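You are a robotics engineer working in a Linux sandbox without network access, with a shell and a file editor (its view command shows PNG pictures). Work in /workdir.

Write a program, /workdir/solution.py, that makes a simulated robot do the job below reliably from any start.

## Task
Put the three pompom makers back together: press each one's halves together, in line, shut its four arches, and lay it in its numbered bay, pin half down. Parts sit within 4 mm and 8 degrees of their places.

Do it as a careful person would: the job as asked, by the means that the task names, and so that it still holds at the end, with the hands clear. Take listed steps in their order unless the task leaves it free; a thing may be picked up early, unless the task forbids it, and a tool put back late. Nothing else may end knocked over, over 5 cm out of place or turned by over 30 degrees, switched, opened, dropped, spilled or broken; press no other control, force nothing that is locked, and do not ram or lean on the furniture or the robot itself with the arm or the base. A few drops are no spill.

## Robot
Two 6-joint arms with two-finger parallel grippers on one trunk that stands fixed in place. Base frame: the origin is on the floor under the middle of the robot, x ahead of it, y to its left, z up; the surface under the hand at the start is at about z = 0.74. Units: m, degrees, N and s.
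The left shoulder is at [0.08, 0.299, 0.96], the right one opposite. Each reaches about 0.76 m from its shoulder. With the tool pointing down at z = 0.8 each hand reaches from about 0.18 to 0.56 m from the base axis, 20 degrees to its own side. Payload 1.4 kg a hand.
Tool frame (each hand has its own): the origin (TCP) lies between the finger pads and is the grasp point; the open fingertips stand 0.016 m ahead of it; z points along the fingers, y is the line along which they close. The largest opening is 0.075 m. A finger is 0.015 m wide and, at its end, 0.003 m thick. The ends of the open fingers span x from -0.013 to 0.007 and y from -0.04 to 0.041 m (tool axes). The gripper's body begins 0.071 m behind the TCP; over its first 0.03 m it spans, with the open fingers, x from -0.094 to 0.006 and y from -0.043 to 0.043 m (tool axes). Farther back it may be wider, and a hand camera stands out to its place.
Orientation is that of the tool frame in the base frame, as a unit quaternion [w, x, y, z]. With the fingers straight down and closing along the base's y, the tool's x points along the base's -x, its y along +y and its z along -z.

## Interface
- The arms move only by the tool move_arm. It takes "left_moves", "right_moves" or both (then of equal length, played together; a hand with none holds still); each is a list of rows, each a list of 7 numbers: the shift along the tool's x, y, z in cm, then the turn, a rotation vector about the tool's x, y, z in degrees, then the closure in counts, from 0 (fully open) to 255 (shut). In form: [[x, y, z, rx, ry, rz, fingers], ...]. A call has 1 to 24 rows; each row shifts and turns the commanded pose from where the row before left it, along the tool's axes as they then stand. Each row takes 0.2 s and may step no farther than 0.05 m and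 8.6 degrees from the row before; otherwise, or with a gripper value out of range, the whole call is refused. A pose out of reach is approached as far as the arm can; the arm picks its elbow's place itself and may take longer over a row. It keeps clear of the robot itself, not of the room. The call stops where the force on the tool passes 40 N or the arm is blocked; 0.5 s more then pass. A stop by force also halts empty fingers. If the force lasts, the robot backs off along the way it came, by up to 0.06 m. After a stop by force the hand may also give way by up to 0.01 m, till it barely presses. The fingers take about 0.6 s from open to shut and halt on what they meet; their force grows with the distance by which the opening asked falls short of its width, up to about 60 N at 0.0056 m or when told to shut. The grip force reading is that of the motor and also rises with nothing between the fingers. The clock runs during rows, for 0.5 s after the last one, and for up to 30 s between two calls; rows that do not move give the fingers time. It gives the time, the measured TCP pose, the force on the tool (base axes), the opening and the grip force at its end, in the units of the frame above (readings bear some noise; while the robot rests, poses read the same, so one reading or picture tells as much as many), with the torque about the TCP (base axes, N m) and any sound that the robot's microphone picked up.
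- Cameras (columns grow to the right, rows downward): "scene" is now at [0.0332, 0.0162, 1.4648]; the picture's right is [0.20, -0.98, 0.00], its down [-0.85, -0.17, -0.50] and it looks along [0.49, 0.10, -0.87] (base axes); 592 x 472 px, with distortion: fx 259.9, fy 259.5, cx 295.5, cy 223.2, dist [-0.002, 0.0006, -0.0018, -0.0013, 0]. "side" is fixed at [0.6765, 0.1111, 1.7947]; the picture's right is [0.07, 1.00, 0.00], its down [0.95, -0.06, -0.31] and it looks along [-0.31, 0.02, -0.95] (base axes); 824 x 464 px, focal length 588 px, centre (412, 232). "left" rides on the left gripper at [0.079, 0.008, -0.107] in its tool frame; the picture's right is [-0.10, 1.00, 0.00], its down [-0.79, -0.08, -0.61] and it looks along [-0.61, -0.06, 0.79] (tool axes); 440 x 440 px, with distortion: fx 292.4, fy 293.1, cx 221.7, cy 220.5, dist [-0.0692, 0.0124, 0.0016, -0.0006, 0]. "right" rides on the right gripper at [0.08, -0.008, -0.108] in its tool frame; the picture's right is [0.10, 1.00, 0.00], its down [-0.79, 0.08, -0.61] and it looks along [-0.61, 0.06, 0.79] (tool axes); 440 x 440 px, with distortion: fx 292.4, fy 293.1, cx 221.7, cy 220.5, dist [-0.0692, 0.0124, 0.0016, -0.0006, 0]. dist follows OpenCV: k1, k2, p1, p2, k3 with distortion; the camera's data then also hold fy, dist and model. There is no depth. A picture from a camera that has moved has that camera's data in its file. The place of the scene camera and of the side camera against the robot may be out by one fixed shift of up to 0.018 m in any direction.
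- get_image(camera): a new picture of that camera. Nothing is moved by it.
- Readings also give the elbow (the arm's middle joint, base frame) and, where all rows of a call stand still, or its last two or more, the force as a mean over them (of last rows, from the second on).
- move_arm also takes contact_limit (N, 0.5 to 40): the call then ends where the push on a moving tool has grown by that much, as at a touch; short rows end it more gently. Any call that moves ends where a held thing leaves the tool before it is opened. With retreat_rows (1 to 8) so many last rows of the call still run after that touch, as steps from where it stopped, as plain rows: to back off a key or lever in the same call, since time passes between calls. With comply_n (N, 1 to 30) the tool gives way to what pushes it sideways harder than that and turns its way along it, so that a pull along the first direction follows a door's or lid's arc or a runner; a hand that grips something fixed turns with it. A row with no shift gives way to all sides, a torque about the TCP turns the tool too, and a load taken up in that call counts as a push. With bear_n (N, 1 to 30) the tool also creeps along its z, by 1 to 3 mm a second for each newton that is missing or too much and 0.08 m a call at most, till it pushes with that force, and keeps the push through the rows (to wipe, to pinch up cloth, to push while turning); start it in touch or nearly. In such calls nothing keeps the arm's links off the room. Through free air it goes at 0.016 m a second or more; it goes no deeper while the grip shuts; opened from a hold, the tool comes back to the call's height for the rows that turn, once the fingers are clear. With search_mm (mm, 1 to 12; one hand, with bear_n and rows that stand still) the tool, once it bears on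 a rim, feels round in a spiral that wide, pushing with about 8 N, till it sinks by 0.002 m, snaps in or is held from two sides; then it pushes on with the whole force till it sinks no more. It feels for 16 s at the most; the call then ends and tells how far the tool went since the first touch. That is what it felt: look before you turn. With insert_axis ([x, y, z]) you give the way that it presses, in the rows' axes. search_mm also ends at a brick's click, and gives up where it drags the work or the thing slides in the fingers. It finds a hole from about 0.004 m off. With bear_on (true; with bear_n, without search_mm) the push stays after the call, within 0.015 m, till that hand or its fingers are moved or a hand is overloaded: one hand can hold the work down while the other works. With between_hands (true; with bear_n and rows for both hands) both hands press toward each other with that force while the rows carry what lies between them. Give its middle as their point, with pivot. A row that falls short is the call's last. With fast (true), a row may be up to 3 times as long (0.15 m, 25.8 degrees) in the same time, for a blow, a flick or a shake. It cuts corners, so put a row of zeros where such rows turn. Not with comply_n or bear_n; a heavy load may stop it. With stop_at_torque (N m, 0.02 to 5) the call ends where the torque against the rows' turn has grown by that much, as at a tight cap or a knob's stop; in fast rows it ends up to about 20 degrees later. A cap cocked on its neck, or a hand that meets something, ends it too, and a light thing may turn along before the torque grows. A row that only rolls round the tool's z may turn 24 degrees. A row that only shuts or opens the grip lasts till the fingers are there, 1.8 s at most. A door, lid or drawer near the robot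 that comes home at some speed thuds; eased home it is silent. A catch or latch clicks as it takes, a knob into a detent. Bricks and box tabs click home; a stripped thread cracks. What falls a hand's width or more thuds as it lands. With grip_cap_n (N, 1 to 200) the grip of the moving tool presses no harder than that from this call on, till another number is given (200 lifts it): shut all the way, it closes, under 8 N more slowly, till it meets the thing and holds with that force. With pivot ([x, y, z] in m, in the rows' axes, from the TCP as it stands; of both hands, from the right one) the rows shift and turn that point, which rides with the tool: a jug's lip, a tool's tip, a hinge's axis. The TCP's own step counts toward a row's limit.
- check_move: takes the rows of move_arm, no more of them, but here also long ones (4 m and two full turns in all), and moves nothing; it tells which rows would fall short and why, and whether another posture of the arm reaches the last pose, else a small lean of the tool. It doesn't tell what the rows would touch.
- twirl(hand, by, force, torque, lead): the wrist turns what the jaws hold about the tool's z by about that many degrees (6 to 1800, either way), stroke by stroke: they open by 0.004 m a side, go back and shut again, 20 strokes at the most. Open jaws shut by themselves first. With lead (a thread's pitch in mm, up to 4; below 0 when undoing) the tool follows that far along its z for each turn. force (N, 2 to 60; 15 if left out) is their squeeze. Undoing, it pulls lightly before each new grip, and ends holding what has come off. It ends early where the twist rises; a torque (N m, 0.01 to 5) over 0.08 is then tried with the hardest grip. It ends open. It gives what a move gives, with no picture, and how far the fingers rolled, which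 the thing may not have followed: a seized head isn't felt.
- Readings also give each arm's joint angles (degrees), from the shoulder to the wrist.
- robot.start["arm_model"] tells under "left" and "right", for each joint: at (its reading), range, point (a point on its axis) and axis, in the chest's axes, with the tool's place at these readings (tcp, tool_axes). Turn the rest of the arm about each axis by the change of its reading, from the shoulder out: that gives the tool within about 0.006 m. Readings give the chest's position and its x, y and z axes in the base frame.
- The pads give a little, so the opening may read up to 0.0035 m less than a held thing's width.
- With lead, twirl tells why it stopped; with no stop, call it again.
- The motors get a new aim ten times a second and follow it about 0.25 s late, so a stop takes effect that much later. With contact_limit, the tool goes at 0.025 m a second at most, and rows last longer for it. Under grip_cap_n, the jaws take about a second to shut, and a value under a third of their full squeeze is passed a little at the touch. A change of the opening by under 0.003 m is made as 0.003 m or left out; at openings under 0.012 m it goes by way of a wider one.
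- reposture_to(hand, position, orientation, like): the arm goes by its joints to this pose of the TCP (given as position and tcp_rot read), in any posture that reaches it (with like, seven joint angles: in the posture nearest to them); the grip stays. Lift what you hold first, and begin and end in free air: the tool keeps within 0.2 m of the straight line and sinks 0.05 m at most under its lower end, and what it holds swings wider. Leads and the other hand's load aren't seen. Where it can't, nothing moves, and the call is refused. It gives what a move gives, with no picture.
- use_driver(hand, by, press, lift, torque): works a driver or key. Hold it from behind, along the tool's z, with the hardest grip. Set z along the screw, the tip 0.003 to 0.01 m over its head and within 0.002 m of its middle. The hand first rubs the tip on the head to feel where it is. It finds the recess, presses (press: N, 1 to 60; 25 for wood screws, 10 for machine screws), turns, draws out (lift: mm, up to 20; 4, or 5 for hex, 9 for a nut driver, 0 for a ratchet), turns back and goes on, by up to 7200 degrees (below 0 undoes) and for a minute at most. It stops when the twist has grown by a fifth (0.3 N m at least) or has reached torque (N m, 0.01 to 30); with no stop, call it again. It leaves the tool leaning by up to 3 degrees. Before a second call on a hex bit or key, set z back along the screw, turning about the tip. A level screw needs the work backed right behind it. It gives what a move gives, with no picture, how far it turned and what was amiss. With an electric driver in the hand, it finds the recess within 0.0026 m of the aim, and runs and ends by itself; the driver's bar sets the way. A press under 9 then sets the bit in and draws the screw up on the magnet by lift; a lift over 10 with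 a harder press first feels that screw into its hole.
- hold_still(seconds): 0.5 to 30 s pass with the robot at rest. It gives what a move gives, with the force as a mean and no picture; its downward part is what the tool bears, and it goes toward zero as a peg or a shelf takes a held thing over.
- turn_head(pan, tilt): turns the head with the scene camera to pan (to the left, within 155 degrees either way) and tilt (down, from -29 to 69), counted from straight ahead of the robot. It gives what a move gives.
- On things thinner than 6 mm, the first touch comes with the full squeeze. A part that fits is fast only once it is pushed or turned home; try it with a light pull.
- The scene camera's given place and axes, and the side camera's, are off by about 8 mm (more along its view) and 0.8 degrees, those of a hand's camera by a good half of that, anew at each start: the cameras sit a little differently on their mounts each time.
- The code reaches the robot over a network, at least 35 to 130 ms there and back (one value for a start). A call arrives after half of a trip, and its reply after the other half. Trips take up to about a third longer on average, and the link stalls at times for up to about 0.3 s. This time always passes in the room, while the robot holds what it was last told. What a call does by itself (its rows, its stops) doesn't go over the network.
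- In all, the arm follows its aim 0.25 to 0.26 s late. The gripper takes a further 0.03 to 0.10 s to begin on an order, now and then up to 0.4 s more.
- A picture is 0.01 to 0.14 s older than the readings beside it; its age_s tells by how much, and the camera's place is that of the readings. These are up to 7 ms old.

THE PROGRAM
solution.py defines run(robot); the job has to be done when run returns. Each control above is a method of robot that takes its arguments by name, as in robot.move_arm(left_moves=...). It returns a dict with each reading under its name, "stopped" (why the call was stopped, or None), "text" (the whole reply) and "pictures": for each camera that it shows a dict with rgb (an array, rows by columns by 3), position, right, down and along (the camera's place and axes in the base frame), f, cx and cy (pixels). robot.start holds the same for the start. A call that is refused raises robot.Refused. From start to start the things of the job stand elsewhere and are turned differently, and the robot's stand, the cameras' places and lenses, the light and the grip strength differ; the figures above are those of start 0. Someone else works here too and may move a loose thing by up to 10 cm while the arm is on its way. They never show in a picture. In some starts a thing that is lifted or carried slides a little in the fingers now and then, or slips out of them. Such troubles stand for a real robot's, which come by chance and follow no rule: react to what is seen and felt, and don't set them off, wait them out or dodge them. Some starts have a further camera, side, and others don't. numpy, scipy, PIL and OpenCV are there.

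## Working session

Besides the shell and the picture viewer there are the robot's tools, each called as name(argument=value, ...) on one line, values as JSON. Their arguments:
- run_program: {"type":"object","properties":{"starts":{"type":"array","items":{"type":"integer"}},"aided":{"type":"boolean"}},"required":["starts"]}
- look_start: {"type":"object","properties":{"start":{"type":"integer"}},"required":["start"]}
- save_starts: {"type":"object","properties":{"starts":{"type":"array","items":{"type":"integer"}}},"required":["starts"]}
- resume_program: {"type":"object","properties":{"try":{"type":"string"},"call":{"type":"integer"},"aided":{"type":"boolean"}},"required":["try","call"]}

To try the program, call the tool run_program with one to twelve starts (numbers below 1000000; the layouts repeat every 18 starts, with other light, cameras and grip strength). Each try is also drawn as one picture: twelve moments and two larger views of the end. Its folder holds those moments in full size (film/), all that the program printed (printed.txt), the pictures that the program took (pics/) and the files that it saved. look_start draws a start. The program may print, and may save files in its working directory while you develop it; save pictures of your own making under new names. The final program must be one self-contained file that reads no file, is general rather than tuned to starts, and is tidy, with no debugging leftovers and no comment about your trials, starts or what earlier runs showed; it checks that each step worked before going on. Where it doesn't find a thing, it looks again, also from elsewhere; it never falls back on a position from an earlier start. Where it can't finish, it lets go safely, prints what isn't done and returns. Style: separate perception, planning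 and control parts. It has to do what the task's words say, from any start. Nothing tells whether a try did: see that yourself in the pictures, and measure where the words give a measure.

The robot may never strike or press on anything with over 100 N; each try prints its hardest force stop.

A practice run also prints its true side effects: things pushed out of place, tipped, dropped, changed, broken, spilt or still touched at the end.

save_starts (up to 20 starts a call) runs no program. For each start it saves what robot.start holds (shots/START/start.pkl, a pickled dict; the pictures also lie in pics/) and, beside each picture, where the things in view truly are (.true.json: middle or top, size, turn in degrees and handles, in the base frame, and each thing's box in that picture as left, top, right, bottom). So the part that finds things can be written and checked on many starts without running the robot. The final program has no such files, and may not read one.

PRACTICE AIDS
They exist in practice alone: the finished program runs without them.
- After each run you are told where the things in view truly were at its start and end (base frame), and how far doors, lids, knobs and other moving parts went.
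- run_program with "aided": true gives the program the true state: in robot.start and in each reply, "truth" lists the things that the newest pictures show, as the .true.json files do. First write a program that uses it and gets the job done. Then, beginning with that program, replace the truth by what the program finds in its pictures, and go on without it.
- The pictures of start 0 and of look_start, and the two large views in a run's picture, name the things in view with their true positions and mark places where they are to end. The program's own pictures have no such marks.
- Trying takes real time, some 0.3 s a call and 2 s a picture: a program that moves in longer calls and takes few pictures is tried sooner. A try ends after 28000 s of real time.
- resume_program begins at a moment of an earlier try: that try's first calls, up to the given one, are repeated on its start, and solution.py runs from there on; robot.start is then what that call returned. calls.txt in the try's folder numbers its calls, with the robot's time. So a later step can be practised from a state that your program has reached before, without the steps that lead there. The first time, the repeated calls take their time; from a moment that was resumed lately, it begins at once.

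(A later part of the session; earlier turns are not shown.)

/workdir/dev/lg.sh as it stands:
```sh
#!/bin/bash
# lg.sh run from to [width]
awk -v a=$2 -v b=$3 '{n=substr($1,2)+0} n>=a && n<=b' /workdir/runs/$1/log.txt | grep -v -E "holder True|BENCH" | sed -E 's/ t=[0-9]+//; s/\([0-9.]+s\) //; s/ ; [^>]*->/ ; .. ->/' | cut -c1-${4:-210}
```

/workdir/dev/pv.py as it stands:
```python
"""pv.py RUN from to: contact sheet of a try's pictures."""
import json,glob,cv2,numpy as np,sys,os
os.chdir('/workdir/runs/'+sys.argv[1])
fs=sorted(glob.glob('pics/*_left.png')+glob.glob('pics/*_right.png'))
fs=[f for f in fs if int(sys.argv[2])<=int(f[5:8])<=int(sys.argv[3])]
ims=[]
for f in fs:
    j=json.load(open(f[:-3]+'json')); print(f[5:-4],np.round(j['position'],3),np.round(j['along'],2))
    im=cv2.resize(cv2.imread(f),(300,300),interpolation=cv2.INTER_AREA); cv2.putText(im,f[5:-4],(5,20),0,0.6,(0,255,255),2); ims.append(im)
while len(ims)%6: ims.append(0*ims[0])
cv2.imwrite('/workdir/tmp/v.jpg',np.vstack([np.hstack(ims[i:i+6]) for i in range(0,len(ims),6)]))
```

```bash
cd /workdir; cat runs/053_start1103/printed.txt; cat runs/053_start1104/printed.txt; cat runs/054_start1103/printed.txt | tail -12; dev/lg.sh 054_start1103 590 680 200 | head -120
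```

```text
Looking again, because the 48 mm maker is out of one hand's reach.
Looking again, because the 48 mm maker is not in the fingers as it should be.
The 38 mm maker lies shut in its bay.
The 48 mm maker lies shut in its bay.
The 58 mm maker lies shut in its bay.
Looking again, because not all parts were found.
Looking again, because not all parts were found.
Looking again, because the 38 mm socket half is not where it was.
Looking again, because the 38 mm socket half is not where it was.
The 38 mm maker lies shut in its bay.
The 48 mm maker lies shut in its bay.
The 58 mm maker lies shut in its bay.
#151 Looking again, because the 38 mm maker is not where it was.
#314 Looking again, because the 48 mm socket half is not where it was.
#411 Looking again, because the 48 mm maker is out of one hand's reach.
#620 Looking again, because the 48 mm maker is not in the fingers as it should be.
#664 Looking again, because a place is out of reach.
#811 The 38 mm maker lies shut in its bay.
#811 The 48 mm maker lies shut in its bay.
#811 The 58 mm maker lies shut in its bay.
cpu 266 s, 811 calls, 1486 s real, clock 1624, rss 359 MB
#607 SURVEY 4 fits [0.9, 0.91, 0.86, 0.86]
#607     H (464.0,26.2,-0.5 yaw 0.6 tilt 0.3) [] lm24 chi 0.7/0.9 err [-16.01   9.19  -0.53] 1 tt0
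#607     m38 (476.2,100.5,21.6 yaw 2.2 tilt 2.7) [ 0. -2. -0.  1.] -- err [-12.83   8.5   -2.4 ] 2 tt0
#607     m48 (296.7,95.4,15.2 yaw -79.5 tilt 0.7) [16. -1. 17. -1.] lm3 chi 1.0/0.4 err [-17.99   6.11  -0.83] 0 tt0
#607     m58 (472.0,-39.7,22.2 yaw 2.0 tilt 1.6) [-0. -0.  0. -0.] -- err [-16.02   6.67  -1.84] 1 tt0
#607 ROUTE m48 right cost 5.2 pitch 10 head 165 True (296.7,95.4,15.2 yaw -79.5 tilt 0.7) -> (334.0,-140.0,16.0 yaw -40.0 tilt 0.0)
#610  locate r m48 0.82[-0.7 0.4 0.9 | 1.1 0.7 1.1] -> (296.2,95.6,15.9 yaw -78.5 tilt 0.6) [16. -0. 17. -0.] lm4 chi 0.7/0.8 err [-18.44   6.28  -0.07] 1 tt0
#612  locate r m48 0.77[-0.2 -0.3 0.3 | -0.1 0.5 0.1] -> (296.3,95.2,16.1 yaw -78.5 tilt 0.7) [16. -0. 17. -0.] lm5 chi 0.8/0.5 err [-18.39   5.89   0.15] 1 tt0
#618  shut r gap 46.8
#620  load r m48 FAILED 0.28[0.8 5.6 -0.3 | -1.6 -13.9 2.2] ; 0.33[1.3 9.5 -5.8 | 3.2 -8.0 1.5] ; 0.33[1.3 9.5 -5.9 | 3.1 -8.1 1.5] gap 46.8 err [-19.87  10.2   -6.7 ] 3 tt38
#620 !!! Looking again, because the 48 mm maker is not in the fingers as it should be.
#648 SURVEY 6 fits [0.87, 0.89, 0.77, 0.76, 0.78, 0.77]
#648     H (462.2,22.6,3.7 yaw -0.2 tilt 1.7) [] lm24 chi 3.4/1.5 err [-17.76   5.63   3.75] -0 tt0
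#648     m38 (472.8,100.4,24.0 yaw -0.2 tilt 3.5) [-0. -1. -0. -0.] -- err [-16.15   8.41   0.04] -0 tt0
#648     m58 (469.3,-38.7,26.5 yaw 1.9 tilt 1.2) [-0.  0. -0. -0.] -- err [-18.72   7.65   2.55] 1 tt0
#648     m48 (304.0,92.1,16.5 yaw -77.3 tilt 1.4) [ 5. -1.  8. -1.] lm1 chi 1.2/0.0 err [-17.01   6.13   0.54] 1 tt0
#648 ROUTE m48 right cost 5.2 pitch 10 head 165 True (304.0,92.1,16.5 yaw -77.3 tilt 1.4) -> (321.5,-140.0,16.0 yaw -40.0 tilt 0.0)
#651  locate r m48 0.83[-0.2 -1.3 0.0 | 0.8 1.4 1.6] -> (304.0,90.8,16.5 yaw -75.8 tilt 0.7) [-0. -1.  8. -0.] lm2 chi 0.9/0.9 err [-16.99   4.81   0.49] 2 tt0
#653  locate r m48 0.79[1.2 -0.0 0.0 | -0.3 0.5 -0.1] -> (305.2,90.8,16.4 yaw -75.9 tilt 0.6) [-1. -0.  8. -0.] lm3 chi 0.8/0.6 err [-15.81   4.82   0.45] 2 tt0
#662  shut r gap 46.6
#664  load r m48 0.33[-0.6 4.4 3.3 | -1.3 -12.5 5.3] ; 0.41[-0.4 2.0 4.1 | 3.4 -28.9 4.7] ; 0.59[0.1 2.5 3.3 | 9.6 -40.3 0.8] gap 46.6 err [-19.7    9.05  -3.04] 1 tt39
#664 !!! Looking again, because a place is out of reach.
```

```bash
cd /workdir; dev/lg.sh 054_start1103 300 607 190 | head -120; dev/lg.sh 054_start1103 665 811 190 | head -70
```

```text
#300  load l p48 0.88[-0.1 0.1 0.4 | -0.1 0.3 -0.3] gap 7.7 err [-23.01   5.08   5.18] 1 tt1
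#302  load l p48 0.87[-0.1 0.1 0.0 | -0.3 -0.4 1.1] gap 7.7 err [-18.83   4.12   0.76] -0 tt0
#309  locate l p48 0.91[0.0 0.1 1.6 | 0.2 -0.5 0.1] -> (296.8,86.4,17.3 yaw 95.1 tilt 0.5) [170. 169.] lm1 chi 1.4/0.0 err [-17.89   5.42   1.26] 1 tt0
#309 ROUTE s48 right cost 0.3 pitch 0 head -165 True (391.9,-145.1,-2.2 yaw 170.7 tilt 1.6) -> (296.8,86.4,17.3 yaw -84.9 tilt 0.0)
#312  locate r s48 0.86[-3.5 0.4 2.6 | 1.3 -0.1 0.4] -> (389.1,-144.4,0.4 yaw 171.1 tilt 0.1) [170. 168.] lm4 chi 0.3/0.8 err [-16.28   5.24   0.44] 1 tt0
#314  locate r s48 FAILED 0.08[2.9 13.0 5.5 | -4.3 4.9 -3.9] ; .. -> (389.1,-144.4,0.4 yaw 171.1 tilt 0.1) [170. 168.] -- err [ 27.05 -39.1    0.44] 0 tt0
#314 JOINED 48 FAILED [  47.33 -186.33  -16.     77.  ]
#314 !!! Looking again, because the 48 mm socket half is not where it was.
#334 SURVEY 17 fits [0.94, 0.9, 0.02, 0.04, 0.93, 0.93, 0.79, 0.79, 0.8, 0.8, 0.76, 0.76, 0.81, 0.81, 0.9, 0.81, 0.81]
#334     H (463.0,23.6,1.3 yaw 0.4 tilt 0.2) [] lm18 chi 1.0/0.9 err [-16.98   6.59   1.31] 0 tt0
#334     p58 (393.3,334.6,17.3 yaw 164.9 tilt 1.0) [170. 168.] lm4 chi 1.1/0.4 err [-22.36   5.26   1.32] 1 tt0
#334     s58 (326.6,-253.7,-1.4 yaw 176.9 tilt 1.1) [170. 169.] lm4 chi 1.1/0.3 err [-13.43   5.31  -1.44] -0 tt0
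#334     s48 (348.9,-100.2,-2.1 yaw 170.8 tilt 0.6) [170. 168.] lm1 chi 0.8/0.0 err [-13.06   5.12  -2.1 ] -0 tt0
#334     m38 (474.6,100.5,24.2 yaw 1.9 tilt 2.1) [ 1. -1.  0.  1.] -- err [-14.39   8.51   0.16] 2 tt0
#334     p48 (297.0,86.7,17.1 yaw 94.8 tilt 0.6) [170. 169.] lm2 chi 0.9/0.3 err [-17.7    5.66   1.13] 1 tt0
#334 ROUTE s48 right cost 0.3 pitch 0 head -165 True (348.9,-100.2,-2.1 yaw 170.8 tilt 0.6) -> (297.0,86.7,17.1 yaw -85.2 tilt 0.0)
#336  locate r s48 0.85[-4.0 -0.3 2.5 | 1.1 0.2 0.8] -> (345.4,-100.4,0.4 yaw 171.5 tilt 0.6) [170. 168.] lm2 chi 0.8/0.9 err [-16.63   4.9    0.44] 1 tt0
#338  locate r s48 0.81[0.2 0.5 -0.2 | 0.1 0.0 0.0] -> (345.6,-99.9,0.2 yaw 171.6 tilt 0.6) [170. 168.] lm3 chi 0.7/0.5 err [-16.41   5.42   0.22] 1 tt0
#342  shut r gap 33.8
#344  load r s48 0.73[-0.0 -0.4 0.3 | 0.2 0.0 -0.3] ; 0.73[-0.0 -0.4 0.3 | 0.2 -0.0 -0.3] gap 33.8 err [-16.44   4.73   1.53] 0 tt0
#346  locate r p48 0.87[0.6 0.5 0.2 | 0.3 -0.1 0.6] 0.72[0.0 0.0 -0.0 | -0.5 0.3 0.1] -> (297.9,86.7,16.8 yaw -84.6 tilt 0.4) [169. 170.] lm1 chi 0.8/0.0 err [-16.81   5.75   0.81] 1 tt0
#348  over [[0.73, 0.69], [0.73, 0.69], [0.74, 0.69]] rel [-1.6 2.4 18.7 | 0.4 -0.4 0.5] true [-1.67  2.33 19.    1.  ]
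#353  over [[0.85, 0.71], [0.79, 0.7], [0.72, 0.7]] rel [-0.1 -0.5 12.3 | 0.1 -0.9 0.5] true [-0.33  0.   13.    1.  ]
#354  lowered (300.0,84.2,18.3 yaw -84.9 tilt 1.2) (297.9,86.7,16.8 yaw -84.6 tilt 0.4) [-0.6, 0.6, 4.1] ''
#355    heard  snap
#355  bear r 24 [-1.5, -0.5, 22.5] (296.8,84.8,12.9 yaw -84.7 tilt 0.7) ' snap'
#358  lies False 0.00[2.8 0.4 -6.9 | -2.3 -1.1 -1.0] [-0.33  0.67  1.    1.  ]
#359  load r m48 0.72[0.2 -0.1 -0.1 | -0.3 -0.5 -0.1] ; 0.72[0.2 -0.1 -0.1 | -0.3 -0.5 -0.1] gap 33.8 err [-16.86   4.88   1.72] 1 tt1
#367  locate r m48 0.79[1.6 -0.5 1.7 | 0.1 -0.1 -0.0] -> (298.6,86.5,17.9 yaw -84.5 tilt 0.1) [167. 169. 170. 168.] lm1 chi 1.1/0.0 err [-14.76   3.49   1.88] 1 tt0
#367 JOINED 48 [-0.33  0.    1.    0.  ]
#368  shut r gap 0.0
#371  locate r m48 0.82[-2.4 -0.5 -0.3 | 0.2 0.4 -0.2] -> (296.7,86.2,17.3 yaw -84.7 tilt 0.4) [169. 169. 170. 168.] lm2 chi 1.1/0.3 err [-16.66   3.2    1.26] 0 tt0
#372  shut l gap 0.0
#374  locate l m48 0.83[-3.4 0.5 -0.5 | -0.1 0.1 0.2] -> (294.1,86.7,16.6 yaw -84.6 tilt 0.4) [168. 168. 170. 168.] lm3 chi 0.8/1.1 err [-19.25   3.73   0.61] 0 tt0
#377  bear r 10 [-1.9, -1.6, 9.6] (301.5,74.6,43.8 yaw 169.8 tilt 36.2) ''
#387  bear l 10 [-0.1, -0.5, 9.4] (301.0,97.2,43.7 yaw 170.1 tilt 36.2) ''
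#395  locate r m48 0.84[1.4 5.2 -1.1 | 0.6 0.1 2.8] -> (298.0,90.6,16.3 yaw -82.1 tilt 0.5) [16.  0. 17. -0.] lm1 chi 0.9/0.0 err [-17.04   3.94   0.29] 1 tt0
#395  shut r gap 0.0
#397  locate r m48 0.84[-2.0 1.6 -0.2 | 0.3 -0.1 0.5] -> (295.8,92.2,16.0 yaw -81.5 tilt 0.7) [16.  0. 17. -0.] lm2 chi 1.1/1.1 err [-19.15   5.49   0.01] 1 tt0
#397  shut l gap 0.0
#399  locate l m48 0.85[-0.4 -1.6 0.6 | -1.3 -0.3 -0.5] -> (295.5,90.7,16.4 yaw -82.0 tilt 0.5) [17. -2. 18. -0.] lm3 chi 1.0/0.5 err [-19.51   4.05   0.4 ] 1 tt0
#403  bear l 10 [1.2, 0.8, 9.3] (302.9,100.6,43.4 yaw 172.8 tilt 36.3) ''
#411  locate r m48 0.83[1.8 0.4 0.4 | 0.3 0.1 2.1] -> (297.3,92.8,16.5 yaw -79.4 tilt 0.3) [16. -0. 17. -0.] lm1 chi 0.6/0.0 err [-17.35   3.48   0.49] 1 tt0
#411 SHUT 48 FAILED [0.0, 16.5, 0.0, 17.8]
#411 !!! Looking again, because the 48 mm maker is out of one hand's reach.
#433 SURVEY 4 fits [0.94, 0.89, 0.91, 0.88]
#433     H (461.6,22.4,1.6 yaw 0.3 tilt 0.3) [] lm22 chi 1.0/1.1 err [-18.37   5.43   1.62] 0 tt0
#433     p58 (393.0,333.3,17.1 yaw 164.9 tilt 1.1) [169. 168.] lm5 chi 1.1/0.4 err [-22.67   3.98   1.12] 1 tt0
#433     s58 (325.7,-253.7,-0.6 yaw 177.1 tilt 1.5) [170. 169.] lm5 chi 1.3/0.3 err [-14.27   5.3   -0.64] 0 tt0
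#433     m38 (473.3,98.6,22.9 yaw 0.1 tilt 1.7) [-0. -1.  0. -0.] -- err [-15.69   6.6   -1.11] 0 tt0
#433     m48 (296.3,94.4,17.0 yaw -79.2 tilt 1.0) [16. -1. 17. -0.] lm2 chi 1.1/0.5 err [-18.39   5.11   1.  ] 1 tt0
#433 ROUTE s58 right cost 0.2 pitch 10 head 165 True (325.7,-253.7,-0.6 yaw 177.1 tilt 1.5) -> (409.0,-350.0,0.0 yaw 180.0 tilt 0.0)
#435  locate r s58 0.87[-0.7 -0.6 0.1 | 1.1 -0.1 0.6] -> (325.3,-254.4,-0.5 yaw 177.7 tilt 0.4) [170. 169.] lm6 chi 0.7/1.0 err [-14.74   4.63  -0.47] 1 tt0
#437  locate r s58 0.83[-0.5 -1.2 -0.2 | 0.2 0.2 -0.2] -> (325.0,-255.6,-0.6 yaw 177.5 tilt 0.2) [170. 169.] lm7 chi 0.5/0.9 err [-15.02   3.37  -0.61] 1 tt0
#446  shut r gap 40.8
#448  load r s58 0.76[0.4 -0.2 0.7 | 0.5 0.1 0.1] gap 40.8 err [-14.69   3.01   0.69] 0 tt0
#450  load r s58 0.77[-0.1 -0.0 0.1 | 0.0 0.1 -0.1] gap 40.8 err [-14.08   4.08   1.2 ] 1 tt1
#457  locate r s58 0.82[0.3 -0.1 0.6 | -0.0 -0.0 -0.1] -> (409.7,-350.9,0.9 yaw 179.9 tilt 0.1) [170. 169.] lm1 chi 0.7/0.0 err [-13.33   3.76   0.94] 1 tt0
#457 ROUTE p58 left cost 0.4 pitch 20 head 160 True (393.0,333.3,17.1 yaw 164.9 tilt 1.1) -> (334.0,-165.0,16.0 yaw 140.0 tilt 0.0)
#460  locate l p58 0.92[1.9 1.0 0.3 | 0.7 -0.2 -0.7] -> (395.1,334.2,16.9 yaw 164.2 tilt 0.4) [170. 168.] lm6 chi 1.1/0.8 err [-20.58   4.87   0.93] 0 tt0
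#462  locate l p58 0.89[0.1 1.1 -0.1 | -0.0 0.2 0.1] -> (395.4,335.2,16.6 yaw 164.3 tilt 0.4) [170. 168.] lm7 chi 1.1/0.7 err [-20.31   5.87   0.55] 0 tt0
#470  shut l gap 8.2
#472  load l p58 0.85[0.3 -0.0 -0.1 | 0.1 0.5 -0.1] gap 8.2 err [-20.42   4.95   1.72] 0 tt0
#475  load l p58 0.80[0.0 -0.1 -0.1 | -0.1 0.0 0.2] gap 8.2 err [-14.19   3.09   0.92] 0 tt1
#483  locate l p58 0.89[1.2 0.1 1.9 | -0.4 0.7 0.3] -> (336.4,-165.0,16.9 yaw 140.2 tilt 0.5) [171. 168.] lm1 chi 1.3/0.0 err [-12.61   2.96   0.91] 0 tt0
#483 ROUTE s58 right cost 0.3 pitch 0 head -150 True (409.7,-350.9,0.9 yaw 179.9 tilt 0.1) -> (336.4,-165.0,16.9 yaw 140.2 tilt 0.0)
#487  locate r s58 0.82[-0.1 1.3 0.8 | -0.9 0.1 -0.1] -> (409.6,-349.3,1.4 yaw 179.8 tilt 0.9) [170. 169.] lm2 chi 1.3/0.6 err [-13.42   5.33   1.36] 1 tt0
#489  locate r s58 0.76[-0.3 -0.2 -0.3 | -0.4 0.2 -0.1] -> (409.2,-349.4,0.9 yaw 179.7 tilt 1.2) [170. 169.] lm3 chi 1.1/0.3 err [-13.76   5.25   0.94] 1 tt0
#493  shut r gap 40.8
#495  load r s58 0.68[-0.4 -0.2 0.6 | -1.9 -0.4 -0.3] ; 0.68[-0.4 -0.2 0.5 | -1.7 -0.4 -0.3] gap 40.8 err [-14.88   5.32   2.32] 0 tt0
#497  locate r p58 0.91[-3.6 1.8 -0.3 | 0.2 0.0 0.3] 0.70[0.2 0.2 -0.0 | 1.4 -0.6 0.2] -> (333.1,-163.3,16.5 yaw 140.6 tilt 0.4) [170. 168.] lm2 chi 0.8/0.8 err [-15.92   4.67   0.53] 1 tt0
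#499  over [[0.74, 0.67], [0.72, 0.67], [0.71, 0.67]] rel [-0.9 2.5 16.3 | -0.1 -0.1 0.4] true [-1.    2.67 16.    1.  ]
#504  over [[0.81, 0.69], [0.81, 0.68], [0.58, 0.67]] rel [-0.2 -0.7 12.3 | -0.8 -0.9 0.1] true [ 0.   -0.67 13.    1.  ]
#505  lowered (333.3,-165.2,18.5 yaw 140.6 tilt 1.2) (333.1,-163.3,16.5 yaw 140.6 tilt 0.4) [0.1, -0.8, 3.8] ''
#506    heard  snap
#506  bear r 24 [-1.1, -0.9, 21.8] (332.7,-165.0,14.9 yaw 140.7 tilt 1.4) ' snap'
#509  lies False 0.00[6.8 -3.6 -2.7 | 1.5 -2.9 1.3] [-0.33  0.    1.    1.  ]
#510  load r m58 0.69[-0.1 0.2 -0.1 | 1.1 0.2 -0.1] ; 0.68[-0.1 0.2 -0.2 | 1.1 -0.0 -0.2] ; 0.68[-0.1 0.2 -0.2 | 1.1 -0.0 -0.3] gap 40.8 err [-17.59   4.57   1.67] 1 tt2
#518  locate r m58 0.79[-0.1 -0.1 0.8 | -0.0 -0.0 0.1] -> (333.6,-164.1,17.5 yaw 140.8 tilt 0.2) [169. 167. 170. 169.] lm1 chi 0.9/0.0 err [-15.36   2.93   1.51] 1 tt0
#518 JOINED 58 [ 0.   -0.33  1.    1.  ]
#519  shut r gap 0.0
#521  locate r m58 0.82[-1.0 -0.3 1.4 | 0.0 0.8 0.0] -> (332.8,-164.6,18.4 yaw -39.1 tilt 0.6) [168. 168. 169. 170.] lm1 chi 2.0/0.0 err [-16.2    2.44   2.44] 1 tt0
#522  shut l gap 0.0
#525  locate l m58 0.86[2.0 -0.1 -2.0 | 0.4 -1.1 -0.2] -> (334.0,-164.2,16.1 yaw -39.2 tilt 0.7) [167. 169. 169. 170.] lm2 chi 1.2/0.4 err [-15.04   2.83   0.12] 1 tt0
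#528  bear r 10 [-0.5, 0.3, 7.2] (341.7,-172.4,45.3 yaw -144.0 tilt 34.5) ''
#541  bear l 10 [-0.7, -0.7, 9.0] (328.3,-153.8,41.7 yaw -144.2 tilt 36.1) ''
#550  locate r m58 0.86[-1.0 2.6 -0.1 | 0.2 0.3 -0.4] -> (333.3,-162.6,17.9 yaw -39.5 tilt 0.2) [ 4. -0. -0. -0.] lm1 chi 1.6/0.0 err [-16.34   4.07   1.86] 2 tt0
#550 SHUT 58 [4.5, 0.0, 0.0, 0.0]
#550 PINCH m58 right cost 5.0 pitch 0 head -15 (333.3,-162.6,17.9 yaw -39.5 tilt 0.2)
#554  locate r m58 0.87[1.1 0.8 -0.9 | -0.8 -0.8 0.1] -> (334.2,-161.6,17.0 yaw -39.4 tilt 0.8) [ 4. -1. -0. -0.] lm2 chi 1.6/0.3 err [-15.45   5.06   0.99] 2 tt0
#556  locate r m58 0.81[-0.4 -0.1 -0.7 | 0.2 0.1 0.0] -> (333.8,-161.6,16.3 yaw -39.3 tilt 0.5) [ 4. -1. -0. -0.] lm3 chi 0.8/0.1 err [-15.82   5.1    0.27] 2 tt0
#559  shut r gap 58.3
#561 ROUTE m58 right cost 0.4 pitch 10 head -28 True (333.8,-161.6,16.3 yaw -39.3 tilt 0.5) -> (470.9,-41.5,24.6 yaw 0.3 tilt 0.0)
#563  locate r m58 0.86[1.4 -1.7 0.1 | 0.1 -0.4 3.7] -> (335.2,-163.1,16.4 yaw -35.6 tilt 0.7) [-0. -1. -0. -0.] lm1 chi 1.2/0.0 err [-15.51   4.88   0.35] 1 tt0
#565  locate r m58 0.81[0.7 -0.8 0.0 | 0.2 0.4 -0.4] -> (335.8,-164.0,16.3 yaw -36.0 tilt 0.3) [-0. -1. -0. -0.] lm2 chi 0.5/0.5 err [-14.86   4.01   0.31] 1 tt0
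#569  shut r gap 58.1
#571  load r m58 0.78[-0.4 -0.6 -0.6 | 0.2 0.0 0.1] gap 58.1 err [-14.76   3.89   0.88] 2 tt0
#573  locate r H 0.87[-0.1 3.0 -1.5 | -0.3 -0.1 0.6] 0.78[0.0 -0.0 0.1 | -0.2 -0.0 -0.1] -> (462.1,25.7,0.3 yaw 0.8 tilt 0.3) [] lm19 chi 0.7/0.9 err [-17.86   8.66   0.35] 1 tt0
#576  over [[0.81, 0.74], [0.81, 0.74], [0.81, 0.74]] rel [-1.5 0.7 21.7 | 0.1 0.4 -0.1] true bay [-2.  2. 22.] -1 tt1
#579  over [[0.81, 0.74], [0.81, 0.74], [0.81, 0.74]] rel [-0.3 1.0 21.1 | -0.1 -0.1 -0.1] true bay [-1.    2.33 21.  ] -1 tt1
#582  over [[0.8, 0.74], [0.8, 0.74], [0.8, 0.74]] rel [0.2 -0.1 20.7 | -0.4 -0.3 -0.0] true bay [-1.    1.33 21.  ] -1 tt1
#583  lowered (473.5,-37.9,24.0 yaw 1.1 tilt 0.5) (462.1,25.7,0.3 yaw 0.8 tilt 0.3) [3.4, 1.4, 3.3] ''
#589  locate r m58 0.82[0.5 -2.3 1.3 | 1.1 -0.9 1.4] 0.85[1.9 -1.5 1.5 | -0.4 -0.0 -0.2] -> (473.6,-40.0,24.9 yaw 2.4 tilt 1.3) [-0. -1. -0. -0.] -- err [-14.44   6.29   0.86] 1 tt0
#589 SEATED 58 [0.2 -0.5 0.5 | 0.7 -1.2 1.8] bay [-1.    0.67  1.  ] 1 tt0 [0.0, 0.0, 0.0, 0.0] [-0.    0.33  1.    0.  ]
#607 SURVEY 4 fits [0.9, 0.91, 0.86, 0.86]
#607     H (464.0,26.2,-0.5 yaw 0.6 tilt 0.3) [] lm24 chi 0.7/0.9 err [-16.01   9.19  -0.53] 1 tt0
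#607     m38 (476.2,100.5,21.6 yaw 2.2 tilt 2.7) [ 0. -2. -0.  1.] -- err [-12.83   8.5   -2.4 ] 2 tt0
#607     m48 (296.7,95.4,15.2 yaw -79.5 tilt 0.7) [16. -1. 17. -1.] lm3 chi 1.0/0.4 err [-17.99   6.11  -0.83] 0 tt0
#607     m58 (472.0,-39.7,22.2 yaw 2.0 tilt 1.6) [-0. -0.  0. -0.] -- err [-16.02   6.67  -1.84] 1 tt0
#607 ROUTE m48 right cost 5.2 pitch 10 head 165 True (296.7,95.4,15.2 yaw -79.5 tilt 0.7) -> (334.0,-140.0,16.0 yaw -40.0 tilt 0.0)
#692 SURVEY 12 fits [0.87, 0.6, 0.62, 0.49, 0.54, 0.81, 0.81, 0.9, 0.75, 0.75, 0.79, 0.79]
#692     H (460.0,21.2,4.6 yaw -0.0 tilt 0.8) [] lm28 chi 2.7/1.3 err [-20.01   4.2    4.55] -0 tt0
#692     m38 (471.6,100.2,25.5 yaw 1.2 tilt 3.1) [ 0. -1. -0.  0.] -- err [-17.37   8.17   1.49] 1 tt0
#692     m58 (469.2,-39.5,26.1 yaw 1.9 tilt 1.6) [-0.  0. -0. -1.] -- err [-18.82   6.86   2.12] 1 tt0
#692     m48 (313.8,93.4,15.8 yaw -79.7 tilt 0.8) [-0. -1.  1. -0.] lm1 chi 0.9/0.0 err [-17.23   5.1   -0.23] 0 tt0
#692 ROUTE m48 right cost 0.3 pitch 0 head 28 True (313.8,93.4,15.8 yaw -79.7 tilt 0.8) -> (321.5,-140.0,16.0 yaw -40.0 tilt 0.0)
#695  locate r m48 0.86[-1.6 0.3 0.9 | -0.1 0.0 1.1] -> (312.5,93.8,16.6 yaw -78.6 tilt 0.8) [-1. -0. -0. -0.] lm2 chi 1.2/0.8 err [-18.47   5.5    0.58] 1 tt0
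#697  locate r m48 0.82[1.2 -0.5 -0.6 | -0.0 0.4 -0.1] -> (313.6,93.3,16.0 yaw -78.7 tilt 0.6) [-1. -1. -0. -0.] lm3 chi 0.8/0.4 err [-17.36   4.94  -0.05] 1 tt0
#702  shut r gap 48.0
#704  load r m48 0.75[1.2 -1.0 0.2 | -0.3 0.4 -0.2] gap 48.0 err [-15.84   4.15   1.53] 1 tt0
#706  load r m48 0.74[0.1 0.1 -0.1 | 0.2 -0.1 0.1] ; 0.74[0.1 0.1 -0.1 | 0.1 -0.1 0.0] gap 48.0 err [-15.1    3.83   0.75] 1 tt1
#713  locate r m48 0.84[-0.2 -0.1 0.9 | -0.6 -0.6 -0.3] -> (320.3,-139.7,16.3 yaw -40.7 tilt 0.7) [-1.  1. -0. -0.] lm1 chi 1.0/0.0 err [-15.99   3.62   0.32] 1 tt0
#714  shut r gap 0.0
#716  locate r m48 0.86[-0.7 -0.2 1.0 | 0.6 1.1 0.2] -> (320.1,-140.1,17.0 yaw -40.4 tilt 0.5) [-1. -0. -0. -0.] lm2 chi 1.2/0.2 err [-16.24   3.24   0.98] 2 tt0
#717  shut l gap 0.0
#720  locate l m48 0.88[2.0 -0.6 -2.0 | -0.3 -1.8 -0.0] -> (321.2,-140.4,15.1 yaw -40.5 tilt 1.1) [-0. -1. -0. -0.] lm3 chi 1.8/0.3 err [-15.13   2.96  -0.89] 2 tt0
#723  bear r 10 [2.8, 0.8, 8.9] (328.3,-147.5,44.2 yaw -145.2 tilt 34.4) ''
#733  bear l 10 [-0.4, 0.7, 8.5] (320.6,-129.5,41.3 yaw -145.3 tilt 36.5) ''
#742  locate r m48 0.86[-3.4 3.6 0.1 | 0.2 0.4 0.4] -> (317.4,-137.1,16.9 yaw -40.0 tilt 0.4) [-1. -0. -0. -0.] lm1 chi 1.0/0.0 err [-16.96   4.61   0.93] 1 tt0
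#742 SHUT 48 [0.0, 0.0, 0.0, 0.0]
#742 PINCH m48 right cost 0.1 pitch 0 head 165 (317.4,-137.1,16.9 yaw -40.0 tilt 0.4)
#745  locate r m48 0.89[2.3 0.5 -1.1 | 0.3 0.2 0.5] -> (319.9,-136.5,15.9 yaw -39.5 tilt 0.7) [-0. -0. -0. -0.] lm2 chi 1.0/0.9 err [-14.39   5.14  -0.13] 1 tt0
#747  locate r m48 0.81[-0.4 0.3 -1.0 | -0.2 -0.1 -0.2] -> (319.6,-136.4,15.0 yaw -39.7 tilt 0.4) [-0. -0. -0. -0.] lm3 chi 0.8/0.3 err [-14.76   5.26  -0.99] 1 tt0
#751  shut r gap 48.2
#753 ROUTE m48 left cost 1.7 pitch 28 head -38 True (319.6,-136.4,15.0 yaw -39.7 tilt 0.4) -> (469.0,31.2,27.6 yaw -0.0 tilt 0.0)
#759  locate l m48 0.85[0.8 -1.2 1.1 | -0.1 -0.3 -0.9] -> (320.4,-137.8,16.1 yaw -40.6 tilt 0.1) [-1. -1. -0. -0.] lm1 chi 0.1/0.0 err [-14.96   3.58   0.11] 0 tt0
#761  locate l m48 0.83[0.4 0.7 -0.1 | 0.4 -0.2 0.0] -> (320.6,-137.3,16.0 yaw -40.6 tilt 0.3) [-1. -1. -0. -0.] lm2 chi 0.5/0.3 err [-14.7    4.04  -0.03] 0 tt0
#767  shut l gap 48.0
#769  load l m48 0.80[-0.3 -0.3 -0.1 | 0.4 0.3 -0.7] gap 48.0 err [-13.66   3.62   2.6 ] -0 tt1
#771  locate l H 0.85[6.1 3.9 -4.4 | 0.5 0.0 0.5] 0.83[0.1 0.0 0.0 | 0.1 -0.2 0.2] -> (464.9,25.3,-0.1 yaw 0.5 tilt 0.3) [] lm24 chi 0.8/1.1 err [-15.14   8.29  -0.06] 1 tt0
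#774  over [[0.77, 0.82], [0.78, 0.82], [0.77, 0.82]] rel [1.2 -1.9 25.7 | -0.0 0.2 0.1] true bay [ 1. -2. 25.] 0 tt1
#779  over [[0.71, 0.82], [0.72, 0.82], [0.71, 0.82]] rel [1.4 -0.3 19.2 | 0.2 -0.4 0.1] true bay [ 1.  1. 19.] 0 tt1
#784  over [[0.72, 0.83], [0.75, 0.82], [0.72, 0.82]] rel [-1.7 2.2 18.7 | 0.4 0.3 0.2] true bay [-1.  2. 18.] 0 tt0
#786  over [[0.73, 0.82], [0.72, 0.82], [0.72, 0.81]] rel [0.6 0.3 19.9 | -0.0 -0.2 0.1] true bay [ 1.  1. 19.] 0 tt1
#787  lowered (474.0,34.3,22.8 yaw 0.5 tilt 0.3) (464.9,25.3,-0.1 yaw 0.5 tilt 0.3) [-0.5, 0.5, 3.2] ''
#792  locate l m48 0.78[1.0 -0.6 2.0 | 0.9 0.2 0.8] 0.76[-1.2 -0.5 0.5 | 0.0 0.3 -0.1] -> (475.2,33.9,24.6 yaw 1.3 tilt 0.8) [-0. -1.  0. -0.] -- err [-15.82   7.26   0.63] 1 tt0
#792 SEATED 48 [2.5 -1.1 1.3 | 0.8 -0.1 0.9] bay [ 2.   -0.33  1.  ] 0 tt0 [0.0, 0.0, 0.0, 0.0] [0. 0. 1. 1.]
#810 SURVEY 6 fits [0.9, 0.89, 0.8, 0.79, 0.7, 0.69]
#810     H (460.6,21.3,3.8 yaw 0.0 tilt 0.7) [] lm28 chi 2.3/1.3 err [-19.38   4.34   3.83] 0 tt0
#810     m38 (472.0,100.2,24.9 yaw 1.9 tilt 3.5) [-0. -1.  0.  0.] -- err [-17.     8.19   0.87] 2 tt0
#810     m58 (471.8,-39.5,25.6 yaw 1.9 tilt 1.7) [-0.  0.  0. -0.] -- err [-16.25   6.85   1.59] 1 tt0
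#810     m48 (472.6,33.0,27.9 yaw 1.1 tilt 1.3) [-0. -2.  1.  0.] -- err [-18.37   6.3    3.86] 1 tt0
#811 !!! The 38 mm maker lies shut in its bay.
#811 !!! The 48 mm maker lies shut in its bay.
#811 !!! The 58 mm maker lies shut in its bay.
```

```bash
cd /workdir; python dev/pv.py 054_start1103 608 668; ls runs/054_start1103/pics | awk -F_ '$1>600 && $1<670' | tr '\n' ' '
```

```text
610_right [ 0.3   -0.104  0.972] [ 0.38 -0.48 -0.79]
612_right [ 0.302 -0.103  0.914] [ 0.38 -0.49 -0.78]
619_right [ 0.302 -0.061  0.962] [ 0.32 -0.68 -0.67]
621_right [ 0.301 -0.076  0.907] [ 0.36 -0.65 -0.66]
627_right [ 0.306 -0.082  0.912] [ 0.35 -0.66 -0.66]
629_right [0.341 0.029 0.926] [ 0.68 -0.33 -0.66]
632_right [0.397 0.002 0.905] [ 0.68 -0.32 -0.66]
635_right [0.399 0.001 0.904] [ 0.68 -0.32 -0.66]
638_right [0.398 0.001 0.903] [ 0.68 -0.32 -0.66]
646_right [0.4  0.   0.93] [ 0.68 -0.33 -0.66]
648_right [0.144 0.013 1.09 ] [ 0.69  0.03 -0.72]
650_right [ 0.144 -0.148  1.089] [ 0.69  0.02 -0.73]
652_right [ 0.143 -0.306  1.088] [ 0.68  0.01 -0.73]
654_right [ 0.144 -0.409  1.088] [ 0.66  0.02 -0.75]
658_left [ 0.161 -0.007  1.088] [ 0.65 -0.15 -0.75]
660_left [0.139 0.157 1.089] [ 0.73 -0.13 -0.67]
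662_left [0.148 0.331 1.083] [ 0.75 -0.07 -0.66]
664_left [0.144 0.439 1.084] [ 0.75 -0.02 -0.66]
667_right [ 0.302 -0.023  0.963] [ 0.05  0.74 -0.67]
606_right.json 606_right.png 610_right.json 610_right.png 612_right.json 612_right.png 619_right.json 619_right.png 621_right.json 621_right.png 627_right.json 627_right.png 629_right.json 629_right.png 632_right.json 632_right.png 635_right.json 635_right.png 638_right.json 638_right.png 646_right.json 646_right.png 648_right.json 648_right.png 650_right.json 650_right.png 652_right.json 652_right.png 654_right.json 654_right.png 658_left.json 658_left.png 660_left.json 660_left.png 662_left.json 662_left.png 664_left.json 664_left.png 667_right.json 667_right.png 669_right.json 669_right.png 
```

```bash
cd /workdir; ls runs/054_start1103 | head -30; head -c 1500 runs/054_start1103/calls.txt; echo; grep -n "" runs/054_start1103/calls.txt | sed -n 380,425p | cut -c1-260; cat dev/lg.sh
```

```text
_t.jpg
c002_see_fingers.pkl
c004_see_fingers.pkl
c009_search_holder.pkl
c011_search_holder.pkl
c018_search_holder.pkl
c020_search_holder.pkl
c024_search_parts.pkl
c028_locate.pkl
c030_locate.pkl
c038_see_load.pkl
c040_see_load.pkl
c047_locate.pkl
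c051_locate.pkl
c053_locate.pkl
c062_see_load.pkl
c065_locate.pkl
c067_see_over.pkl
c072_see_over.pkl
c074_see_over.pkl
c079_still_lies.pkl
c080_see_load.pkl
c088_locate.pkl
c091_locate.pkl
c094_locate.pkl
c116_locate.pkl
c118_locate.pkl
c120_locate.pkl
c132_locate.pkl
c134_locate.pkl
1 3.4 s move_arm
2 3.5 s get_image
3 6.6 s move_arm
4 6.7 s get_image
5 8.3 s turn_head
6 8.4 s get_image
7 14.1 s move_arm
8 15.1 s move_arm
9 15.2 s get_image
10 19.7 s move_arm
11 19.8 s get_image
12 24.3 s move_arm
13 24.4 s get_image
14 27.1 s move_arm
15 27.2 s get_image
16 32.6 s move_arm
17 34.0 s move_arm
18 34.1 s get_image
19 39.4 s move_arm
20 39.5 s get_image
21 44.2 s move_arm
22 44.3 s get_image
23 46.9 s move_arm
24 47.0 s get_image
25 62.0 s move_arm
26 67.4 s move_arm
27 68.8 s move_arm
28 68.9 s get_image
29 70.7 s move_arm
30 70.8 s get_image
31 72.3 s move_arm
32 73.5 s move_arm
33 74.2 s move_arm
34 75.0 s move_arm
35 76.4 s move_arm
36 78.4 s move_arm
37 79.6 s move_arm
38 79.7 s get_image
39 82.2 s move_arm
40 82.3 s get_image
41 83.9 s move_arm
42 85.5 s move_arm
43 86.7 s move_arm
44 87.7 s move_arm
45 89.5 s move_arm
46 90.7 s move_arm
47 90.8 s get_image
48 96.7 s move_arm
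49 97.6 s move_arm
50 101.2 s move_arm
51 101.3 s get_image
52 103.2 s move_arm
53 103.3 s get_image
54 104.9 s move_arm
55 106.1 s move_arm
56 106.9 s move_arm
57 107.7 s move_arm
58 108.5 s move_arm
59 109.9 s move_arm
60 111.7 s move_arm
61 113.3 s move_arm
62 113.3 s get_image
63 120.0 s move_arm
64 120.8 s move_arm
65 120.9 s get_image
66 123.6 s move_arm
67 123.7 s get_image
68 127.0 s move_arm
69 127.9 s move_arm
70 128.7 s move_arm
71 129.5 s move_arm
72 129.6 s get_image
73 133.0 s move_arm
74 133.1 s get_image
75 138.3 s move_arm
76 139.7 s move_arm
77 141.9 s move_arm

380:380 759.3 s move_arm
381:381 761.1 s move_arm
382:382 764.5 s move_arm
383:383 766.7 s move_arm
384:384 768.1 s move_arm
385:385 768.9 s move_arm
386:386 770.6 s move_arm
387:387 772.0 s move_arm
388:388 773.5 s move_arm
389:389 775.0 s move_arm
390:390 779.6 s move_arm
391:391 781.9 s move_arm
392:392 785.2 s move_arm
393:393 787.5 s move_arm
394:394 792.1 s move_arm
395:395 792.2 s get_image
396:396 794.3 s move_arm
397:397 794.4 s get_image
398:398 799.7 s move_arm
399:399 799.8 s get_image
400:400 802.0 s move_arm
401:401 802.8 s move_arm
402:402 804.6 s move_arm
403:403 805.9 s move_arm
404:404 807.3 s move_arm
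405:405 808.9 s move_arm
406:406 813.5 s move_arm
407:407 815.8 s move_arm
408:408 819.4 s move_arm
409:409 821.6 s move_arm
410:410 826.4 s move_arm
411:411 826.5 s get_image
412:412 828.6 s move_arm
413:413 834.1 s move_arm
414:414 835.9 s move_arm
415:415 837.3 s move_arm
416:416 842.8 s move_arm
417:417 844.0 s move_arm
418:418 844.1 s get_image
419:419 848.7 s move_arm
420:420 848.8 s get_image
421:421 853.7 s move_arm
422:422 853.8 s get_image
423:423 856.7 s move_arm
424:424 857.0 s get_image
425:425 862.5 s move_arm
#!/bin/bash
# lg.sh run from to [width]
awk -v a=$2 -v b=$3 '{n=substr($1,2)+0} n>=a && n<=b' /workdir/runs/$1/log.txt | grep -v -E "holder True|BENCH" | sed -E 's/ t=[0-9]+//; s/\([0-9.]+s\) //; s/ ; [^>]*->/ ; .. ->/' | cut -c1-${4:-210}
```

```bash
cd /workdir; cat dev/wrapper.py | head -220
```

```text
import sys; sys.path.insert(0,'/workdir/dev')
from full import run
```

```bash
cd /workdir; cat dev/full.py | head -240; ls runs/054_start1103 | grep -v "^c[0-9]"
```

```text
"""Runs the job with a log, overlays and (when aided) comparisons with the truth."""
from dv import *
import traceback, functools, sys
G={}
def log(*a):
    r=G['robot']; print(f"#{r.n} t={r.last.get('clock',0):.0f}",*a,file=G['log'],flush=True)
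def short(name): return 'H' if name==HOLDER else f'{name[1][0]}{name[0]}'
def true_pose(name):
    tr=G['robot'].truth
    try:
        if name==HOLDER: t=tr['maker holder']; return np.r_[t['centre'][:2],BOARD_TOP],t['yaw']+90,t['tilt']
        kind='pin' if name[1]=='maker' else name[1]; c,y=true_half(tr,name[0],kind); return c,y,tr[f'{kind} half{name[0]}']['tilt']
    except KeyError: return None
def err(name,p):
    t=true_pose(name)
    return '' if t is None else f"err {(p[:3,3]-t[0])*1e3} {(yaw_of(p)/DEG-t[1]+90)%180-90:.0f} tt{t[2]}"
def angles(size):
    try: return [G['robot'].truth[f'{COL[size]} {w} {lv} arch']['now'] for lv in ('lower','upper') for w in ('first','second')]
    except KeyError: return ''
def rel(size):
    try: return true_rel(G['robot'].truth,size)
    except KeyError: return ''
def true_bay(size):
    a,h=true_pose((size,'pin')),true_pose(HOLDER)
    if a is None or h is None: return ''
    return f"bay {(apply(inverse(level(*h[0],h[1]*DEG)),a[0])-(*BAY_PLACE[size],BAY_FLOOR+HALF_HEIGHT))*1e3} {(a[1]-h[1]+90)%180-90:.0f} tt{a[2]}"
def lm(s,name):
    c=s.calibration; L=c.landmarks.get(name); rs=[r for r in c.records if r.landmark is L]
    if not rs: return '--'
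    r=rs[-1]; m=r.whitening@difference(L.pose,r.arm.camera(r.joints)@r.in_camera)
    return f'lm{len(rs)} chi {np.linalg.norm(m[:3]):.1f}/{np.linalg.norm(m[3:]):.1f}'
RECORDS=[]
_see=Calibration.see_lying
def see(self,arm,joints,name,in_camera,fit,height):
    _see(self,arm,joints,name,in_camera,fit,height)
    RECORDS.append(dict(n=G['robot'].n,arm=self.arms.index(arm),joints=joints,name=name,in_camera=in_camera,cov=fit.covariance,agreement=fit.agreement,height=height,landmark=id(self.landmarks[name]),keep=self.landmarks[name],truth=true_pose(name),tips=list(self.tips.values())))
Calibration.see_lying=see
FITS=[]
_fit=pom.fit_bodies
def fit_logged(view,guesses,*a,**k):
    fits=_fit(view,guesses,*a,**k); FITS.append((view,guesses,fits)); return fits
pom.fit_bodies=fit_logged
def fits_text(entries): return ' ; '.join(' '.join(f"{f.agreement:.2f}{fd(difference(g.pose,f.body.pose))}" for g,f in zip(gs,fs)) for _,gs,fs in entries)
def draw(entries,tag=''):
    if entries:
        v,_,fs=max(entries,key=lambda e:e[2][0].agreement); cam=v.camera; v.camera=v.cam0
        try: overlay(v,[f.body for f in fs],f"o{G['robot'].n:03d}{tag}.jpg")
        finally: v.camera=cam
_hv=HandView.__init__
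def hv(self,hand,pic): _hv(self,hand,pic); self.cam0=self.camera
HandView.__init__=hv
def after(cls,name):
    def deco(report):
        f=getattr(cls,name)
        @functools.wraps(f)
        def g(self,*a,**k):
            n=len(FITS); t=time.time(); out=None; ok=False; r=G['robot']; n0=r.n
            case=dumps((self,a,k)) if cls is Scene and name!='see_board' and G.get('save') else None
            try: out=f(self,*a,**k); ok=True; return out
            finally:
                if case: pickle.dump(dict(name=name,case=case,picture=r.picture if r.n>n0 else None,truth=r.truth),open(f'c{r.n:03d}_{name}.pkl','wb'))
                try: report(self,out,FITS[n:],('' if ok else 'FAILED ')+f'({time.time()-t:.1f}s)',*a,**k)
                except Exception: log('report error',name,traceback.format_exc())
                if cls is Scene: FITS.clear()
        setattr(cls,name,g)
    return deco
@after(Scene,'locate')
def _(s,out,fits,st,hand,name,reach=0,swing=0):
    draw(fits); b=s.things.get(name); log(' locate',hand.side[0],short(name),st,fits_text(fits),'->',fmt(b.pose),(b.angles/DEG).round(),lm(s,name),err(name,b.pose))
@after(Scene,'see_load')
def _(s,out,fits,st,hand,*o):
    draw(fits); log(' load',hand.side[0],hand.load and short(hand.load.name),st,fits_text(fits),f'gap {hand.gap*1e3:.1f}',hand.load and err(hand.load.name,hand.carried.pose))
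@after(Scene,'still_lies')
def _(s,out,fits,st,hand,name): draw(fits); log(' lies',out,st,fits_text(fits),rel(name[0]))
@after(Scene,'see_over')
def _(s,out,fits,st,hand,base):
    draw(fits[:1]); size=hand.load.name[0]; b=s.things[base].pose if out is None else out; b=b if base!=HOLDER else bay_pose(b,size)
    log(' over',st,[[round(f.agreement,2) for f in e[2]] for e in fits],'rel',fd(difference(b,hand.carried.pose)),'true',rel(size) if base!=HOLDER else true_bay(size))
@after(Scene,'see_fingers')
def _(s,out,fits,st,hand): log(' fingers',hand.side[0],fits_text(fits))
@after(Scene,'see_board')
def _(s,out,fits,st,pic): log(' board',s.board is not None and fmt(s.board),G['robot'].truth.get('work board',{}).get('centre'))
@after(Scene,'search_holder')
def _(s,out,fits,st,view):
    draw(fits); log(' holder',out,st,fits_text(fits),HOLDER in s.things and (fmt(s.things[HOLDER].pose),err(HOLDER,s.things[HOLDER].pose)),lm(s,HOLDER))
@after(Scene,'search_parts')
def _(s,out,fits,st,views):
    log('SURVEY',st,len(fits),'fits',[round(f[2][0].agreement,2) for f in fits])
    for n,b in s.things.items(): log('   ',short(n),fmt(b.pose),(b.angles/DEG).round(),lm(s,n),err(n,b.pose))
    ims=[]
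    for i,v in enumerate(views):
        if s.things: overlay(v,list(s.things.values()),'_t.jpg'); ims.append(cv2.resize(cv2.imread('_t.jpg'),(600,600),interpolation=cv2.INTER_AREA))
    if len(ims)==8: cv2.imwrite(f"s{G['robot'].n:03d}.jpg",np.vstack([np.hstack(ims[:4]),np.hstack(ims[4:])]))
    FITS.clear()
@after(Planner,'route')
def _(s,t,fits,st,name,goal,base=None):
    if t: log('ROUTE',short(name),st,t.hand.side,f'cost {t.cost:.1f} pitch {np.degrees(np.arccos(-t.grip[2,2]))*np.sign(-t.grip[2,0] if False else 1):.0f} head {heading_of(t.grip)/DEG:.0f}',t.final,fmt(s.things[name].pose),'->',fmt(t.path[-1]))
@after(Planner,'bench')
def _(s,b,fits,st,size): log('BENCH',size,st,f'{b.cost:.1f}',b.place is not None and fmt(b.place),b.blockers)
@after(Hand,'shut')
def _(h,out,fits,st,force): log(' shut',h.side[0],f'gap {h.gap*1e3:.1f}')
@after(Hand,'bear_down')
def _(h,out,fits,st,force,*a): log(' bear',h.side[0],force,st,G['robot'].last[h.side+'_contact_force'],fmt(h.carried.pose) if h.load else fmt(h.pose),repr(h.heard))
@after(Job,'lower_onto')
def _(j,out,fits,st,hand,base,*a): log(' lowered',st,hand.load and fmt(hand.carried.pose),fmt(j.things[base].pose),G['robot'].last[hand.side+'_contact_force'],repr(hand.heard))
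@after(Job,'join')
def _(j,out,fits,st,size): log('JOINED',size,st,rel(size))
@after(Job,'shut')
def _(j,out,fits,st,size): log('SHUT',size,st,angles(size))
@after(Job,'seat')
def _(j,out,fits,st,size):
    m=j.things.get((size,'maker')); log('SEATED',size,st,m and fd(bay_offset(j.things[HOLDER].pose,m,size)),true_bay(size),angles(size),rel(size))
_print=print
def job_print(*a):
    _print(f"#{G['robot'].n}",*a); log('!!!',*a)
    e=sys.exc_info()[1]
    if e is not None and not isinstance(e,Setback): log('Traceback',traceback.format_exc())
pom.print=job_print
_send=Hand._send
def send(self,*a,**k):
    try: return _send(self,*a,**k)
    finally:
        if self.heard: log('   heard',self.heard)
Hand._send=send
_survey=Job.survey
def survey(self):
    r=G['robot']
    open(f'j{r.n:03d}.state','wb').write(dumps((r.n,self)))
    return _survey(self)
Job.survey=survey
def run(robot,state=None):
    G['robot']=robot=Rec(robot); G['log']=open('log.txt','w'); G['save']=True; t=time.time()
    try: (load_state(state,robot) if state else Job(robot)).run()
    except Exception: log(traceback.format_exc()); raise
    pickle.dump(RECORDS,open('records.pkl','wb'))
    print(f"cpu {time.process_time():.0f} s, {robot.n} calls, {time.time()-t:.0f} s real, clock {robot.last['clock']:.0f}, rss {__import__('resource').getrusage(0).ru_maxrss//1024} MB")
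@after(Planner,'pinch')
def _(s,t,fits,st,name):
    if t: log('PINCH',short(name),st,t.hand.side,f'cost {t.cost:.1f} pitch {np.degrees(np.arccos(-t.grip[2,2])):.0f} head {heading_of(t.grip)/DEG:.0f}',fmt(s.things[name].pose))
_t.jpg
calls.txt
calls_full.txt
film
film.png
j006.state
j155.state
j270.state
j316.state
j415.state
j589.state
j630.state
j674.state
j792.state
log.txt
o009.jpg
o011.jpg
o018.jpg
o020.jpg
o028.jpg
o030.jpg
o038.jpg
o040.jpg
o047.jpg
o051.jpg
o053.jpg
o062.jpg
o065.jpg
o067.jpg
o072.jpg
o074.jpg
o079.jpg
o080.jpg
o088.jpg
o091.jpg
o094.jpg
o116.jpg
o118.jpg
o120.jpg
o132.jpg
o134.jpg
o136.jpg
o151.jpg
o158.jpg
o160.jpg
o167.jpg
o169.jpg
o176.jpg
o178.jpg
o184.jpg
o186.jpg
o193.jpg
o197.jpg
o201.jpg
o226.jpg
o232.jpg
o234.jpg
o243.jpg
o245.jpg
o254.jpg
o256.jpg
o259.jpg
o264.jpg
o270.jpg
o272.jpg
o274.jpg
o282.jpg
o284.jpg
o291.jpg
o293.jpg
o300.jpg
o302.jpg
o309.jpg
o312.jpg
o314.jpg
o319.jpg
o321.jpg
o328.jpg
o330.jpg
o336.jpg
o338.jpg
o344.jpg
o346.jpg
o348.jpg
o353.jpg
o358.jpg
o359.jpg
o367.jpg
o371.jpg
o374.jpg
o395.jpg
o397.jpg
o399.jpg
o411.jpg
o418.jpg
o420.jpg
o427.jpg
o429.jpg
o435.jpg
o437.jpg
o448.jpg
o450.jpg
o457.jpg
o460.jpg
o462.jpg
o472.jpg
o475.jpg
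o483.jpg
o487.jpg
o489.jpg
o495.jpg
o497.jpg
o499.jpg
o504.jpg
o509.jpg
o510.jpg
o518.jpg
o521.jpg
o525.jpg
o550.jpg
o554.jpg
o556.jpg
o563.jpg
o565.jpg
o571.jpg
o573.jpg
o576.jpg
o579.jpg
o582.jpg
o589.jpg
o591.jpg
o593.jpg
o601.jpg
o603.jpg
o610.jpg
o612.jpg
o620.jpg
o633.jpg
o635.jpg
o642.jpg
o644.jpg
o651.jpg
o653.jpg
o664.jpg
o677.jpg
o679.jpg
o686.jpg
o688.jpg
o695.jpg
o697.jpg
o704.jpg
o706.jpg
o713.jpg
o716.jpg
o720.jpg
o742.jpg
o745.jpg
o747.jpg
o759.jpg
o761.jpg
o769.jpg
o771.jpg
o774.jpg
o779.jpg
o784.jpg
o786.jpg
o792.jpg
o794.jpg
o796.jpg
o804.jpg
o806.jpg
pics
printed.txt
records.pkl
s024.jpg
s173.jpg
s288.jpg
s334.jpg
s433.jpg
s607.jpg
s648.jpg
s692.jpg
s810.jpg
solution.py
```

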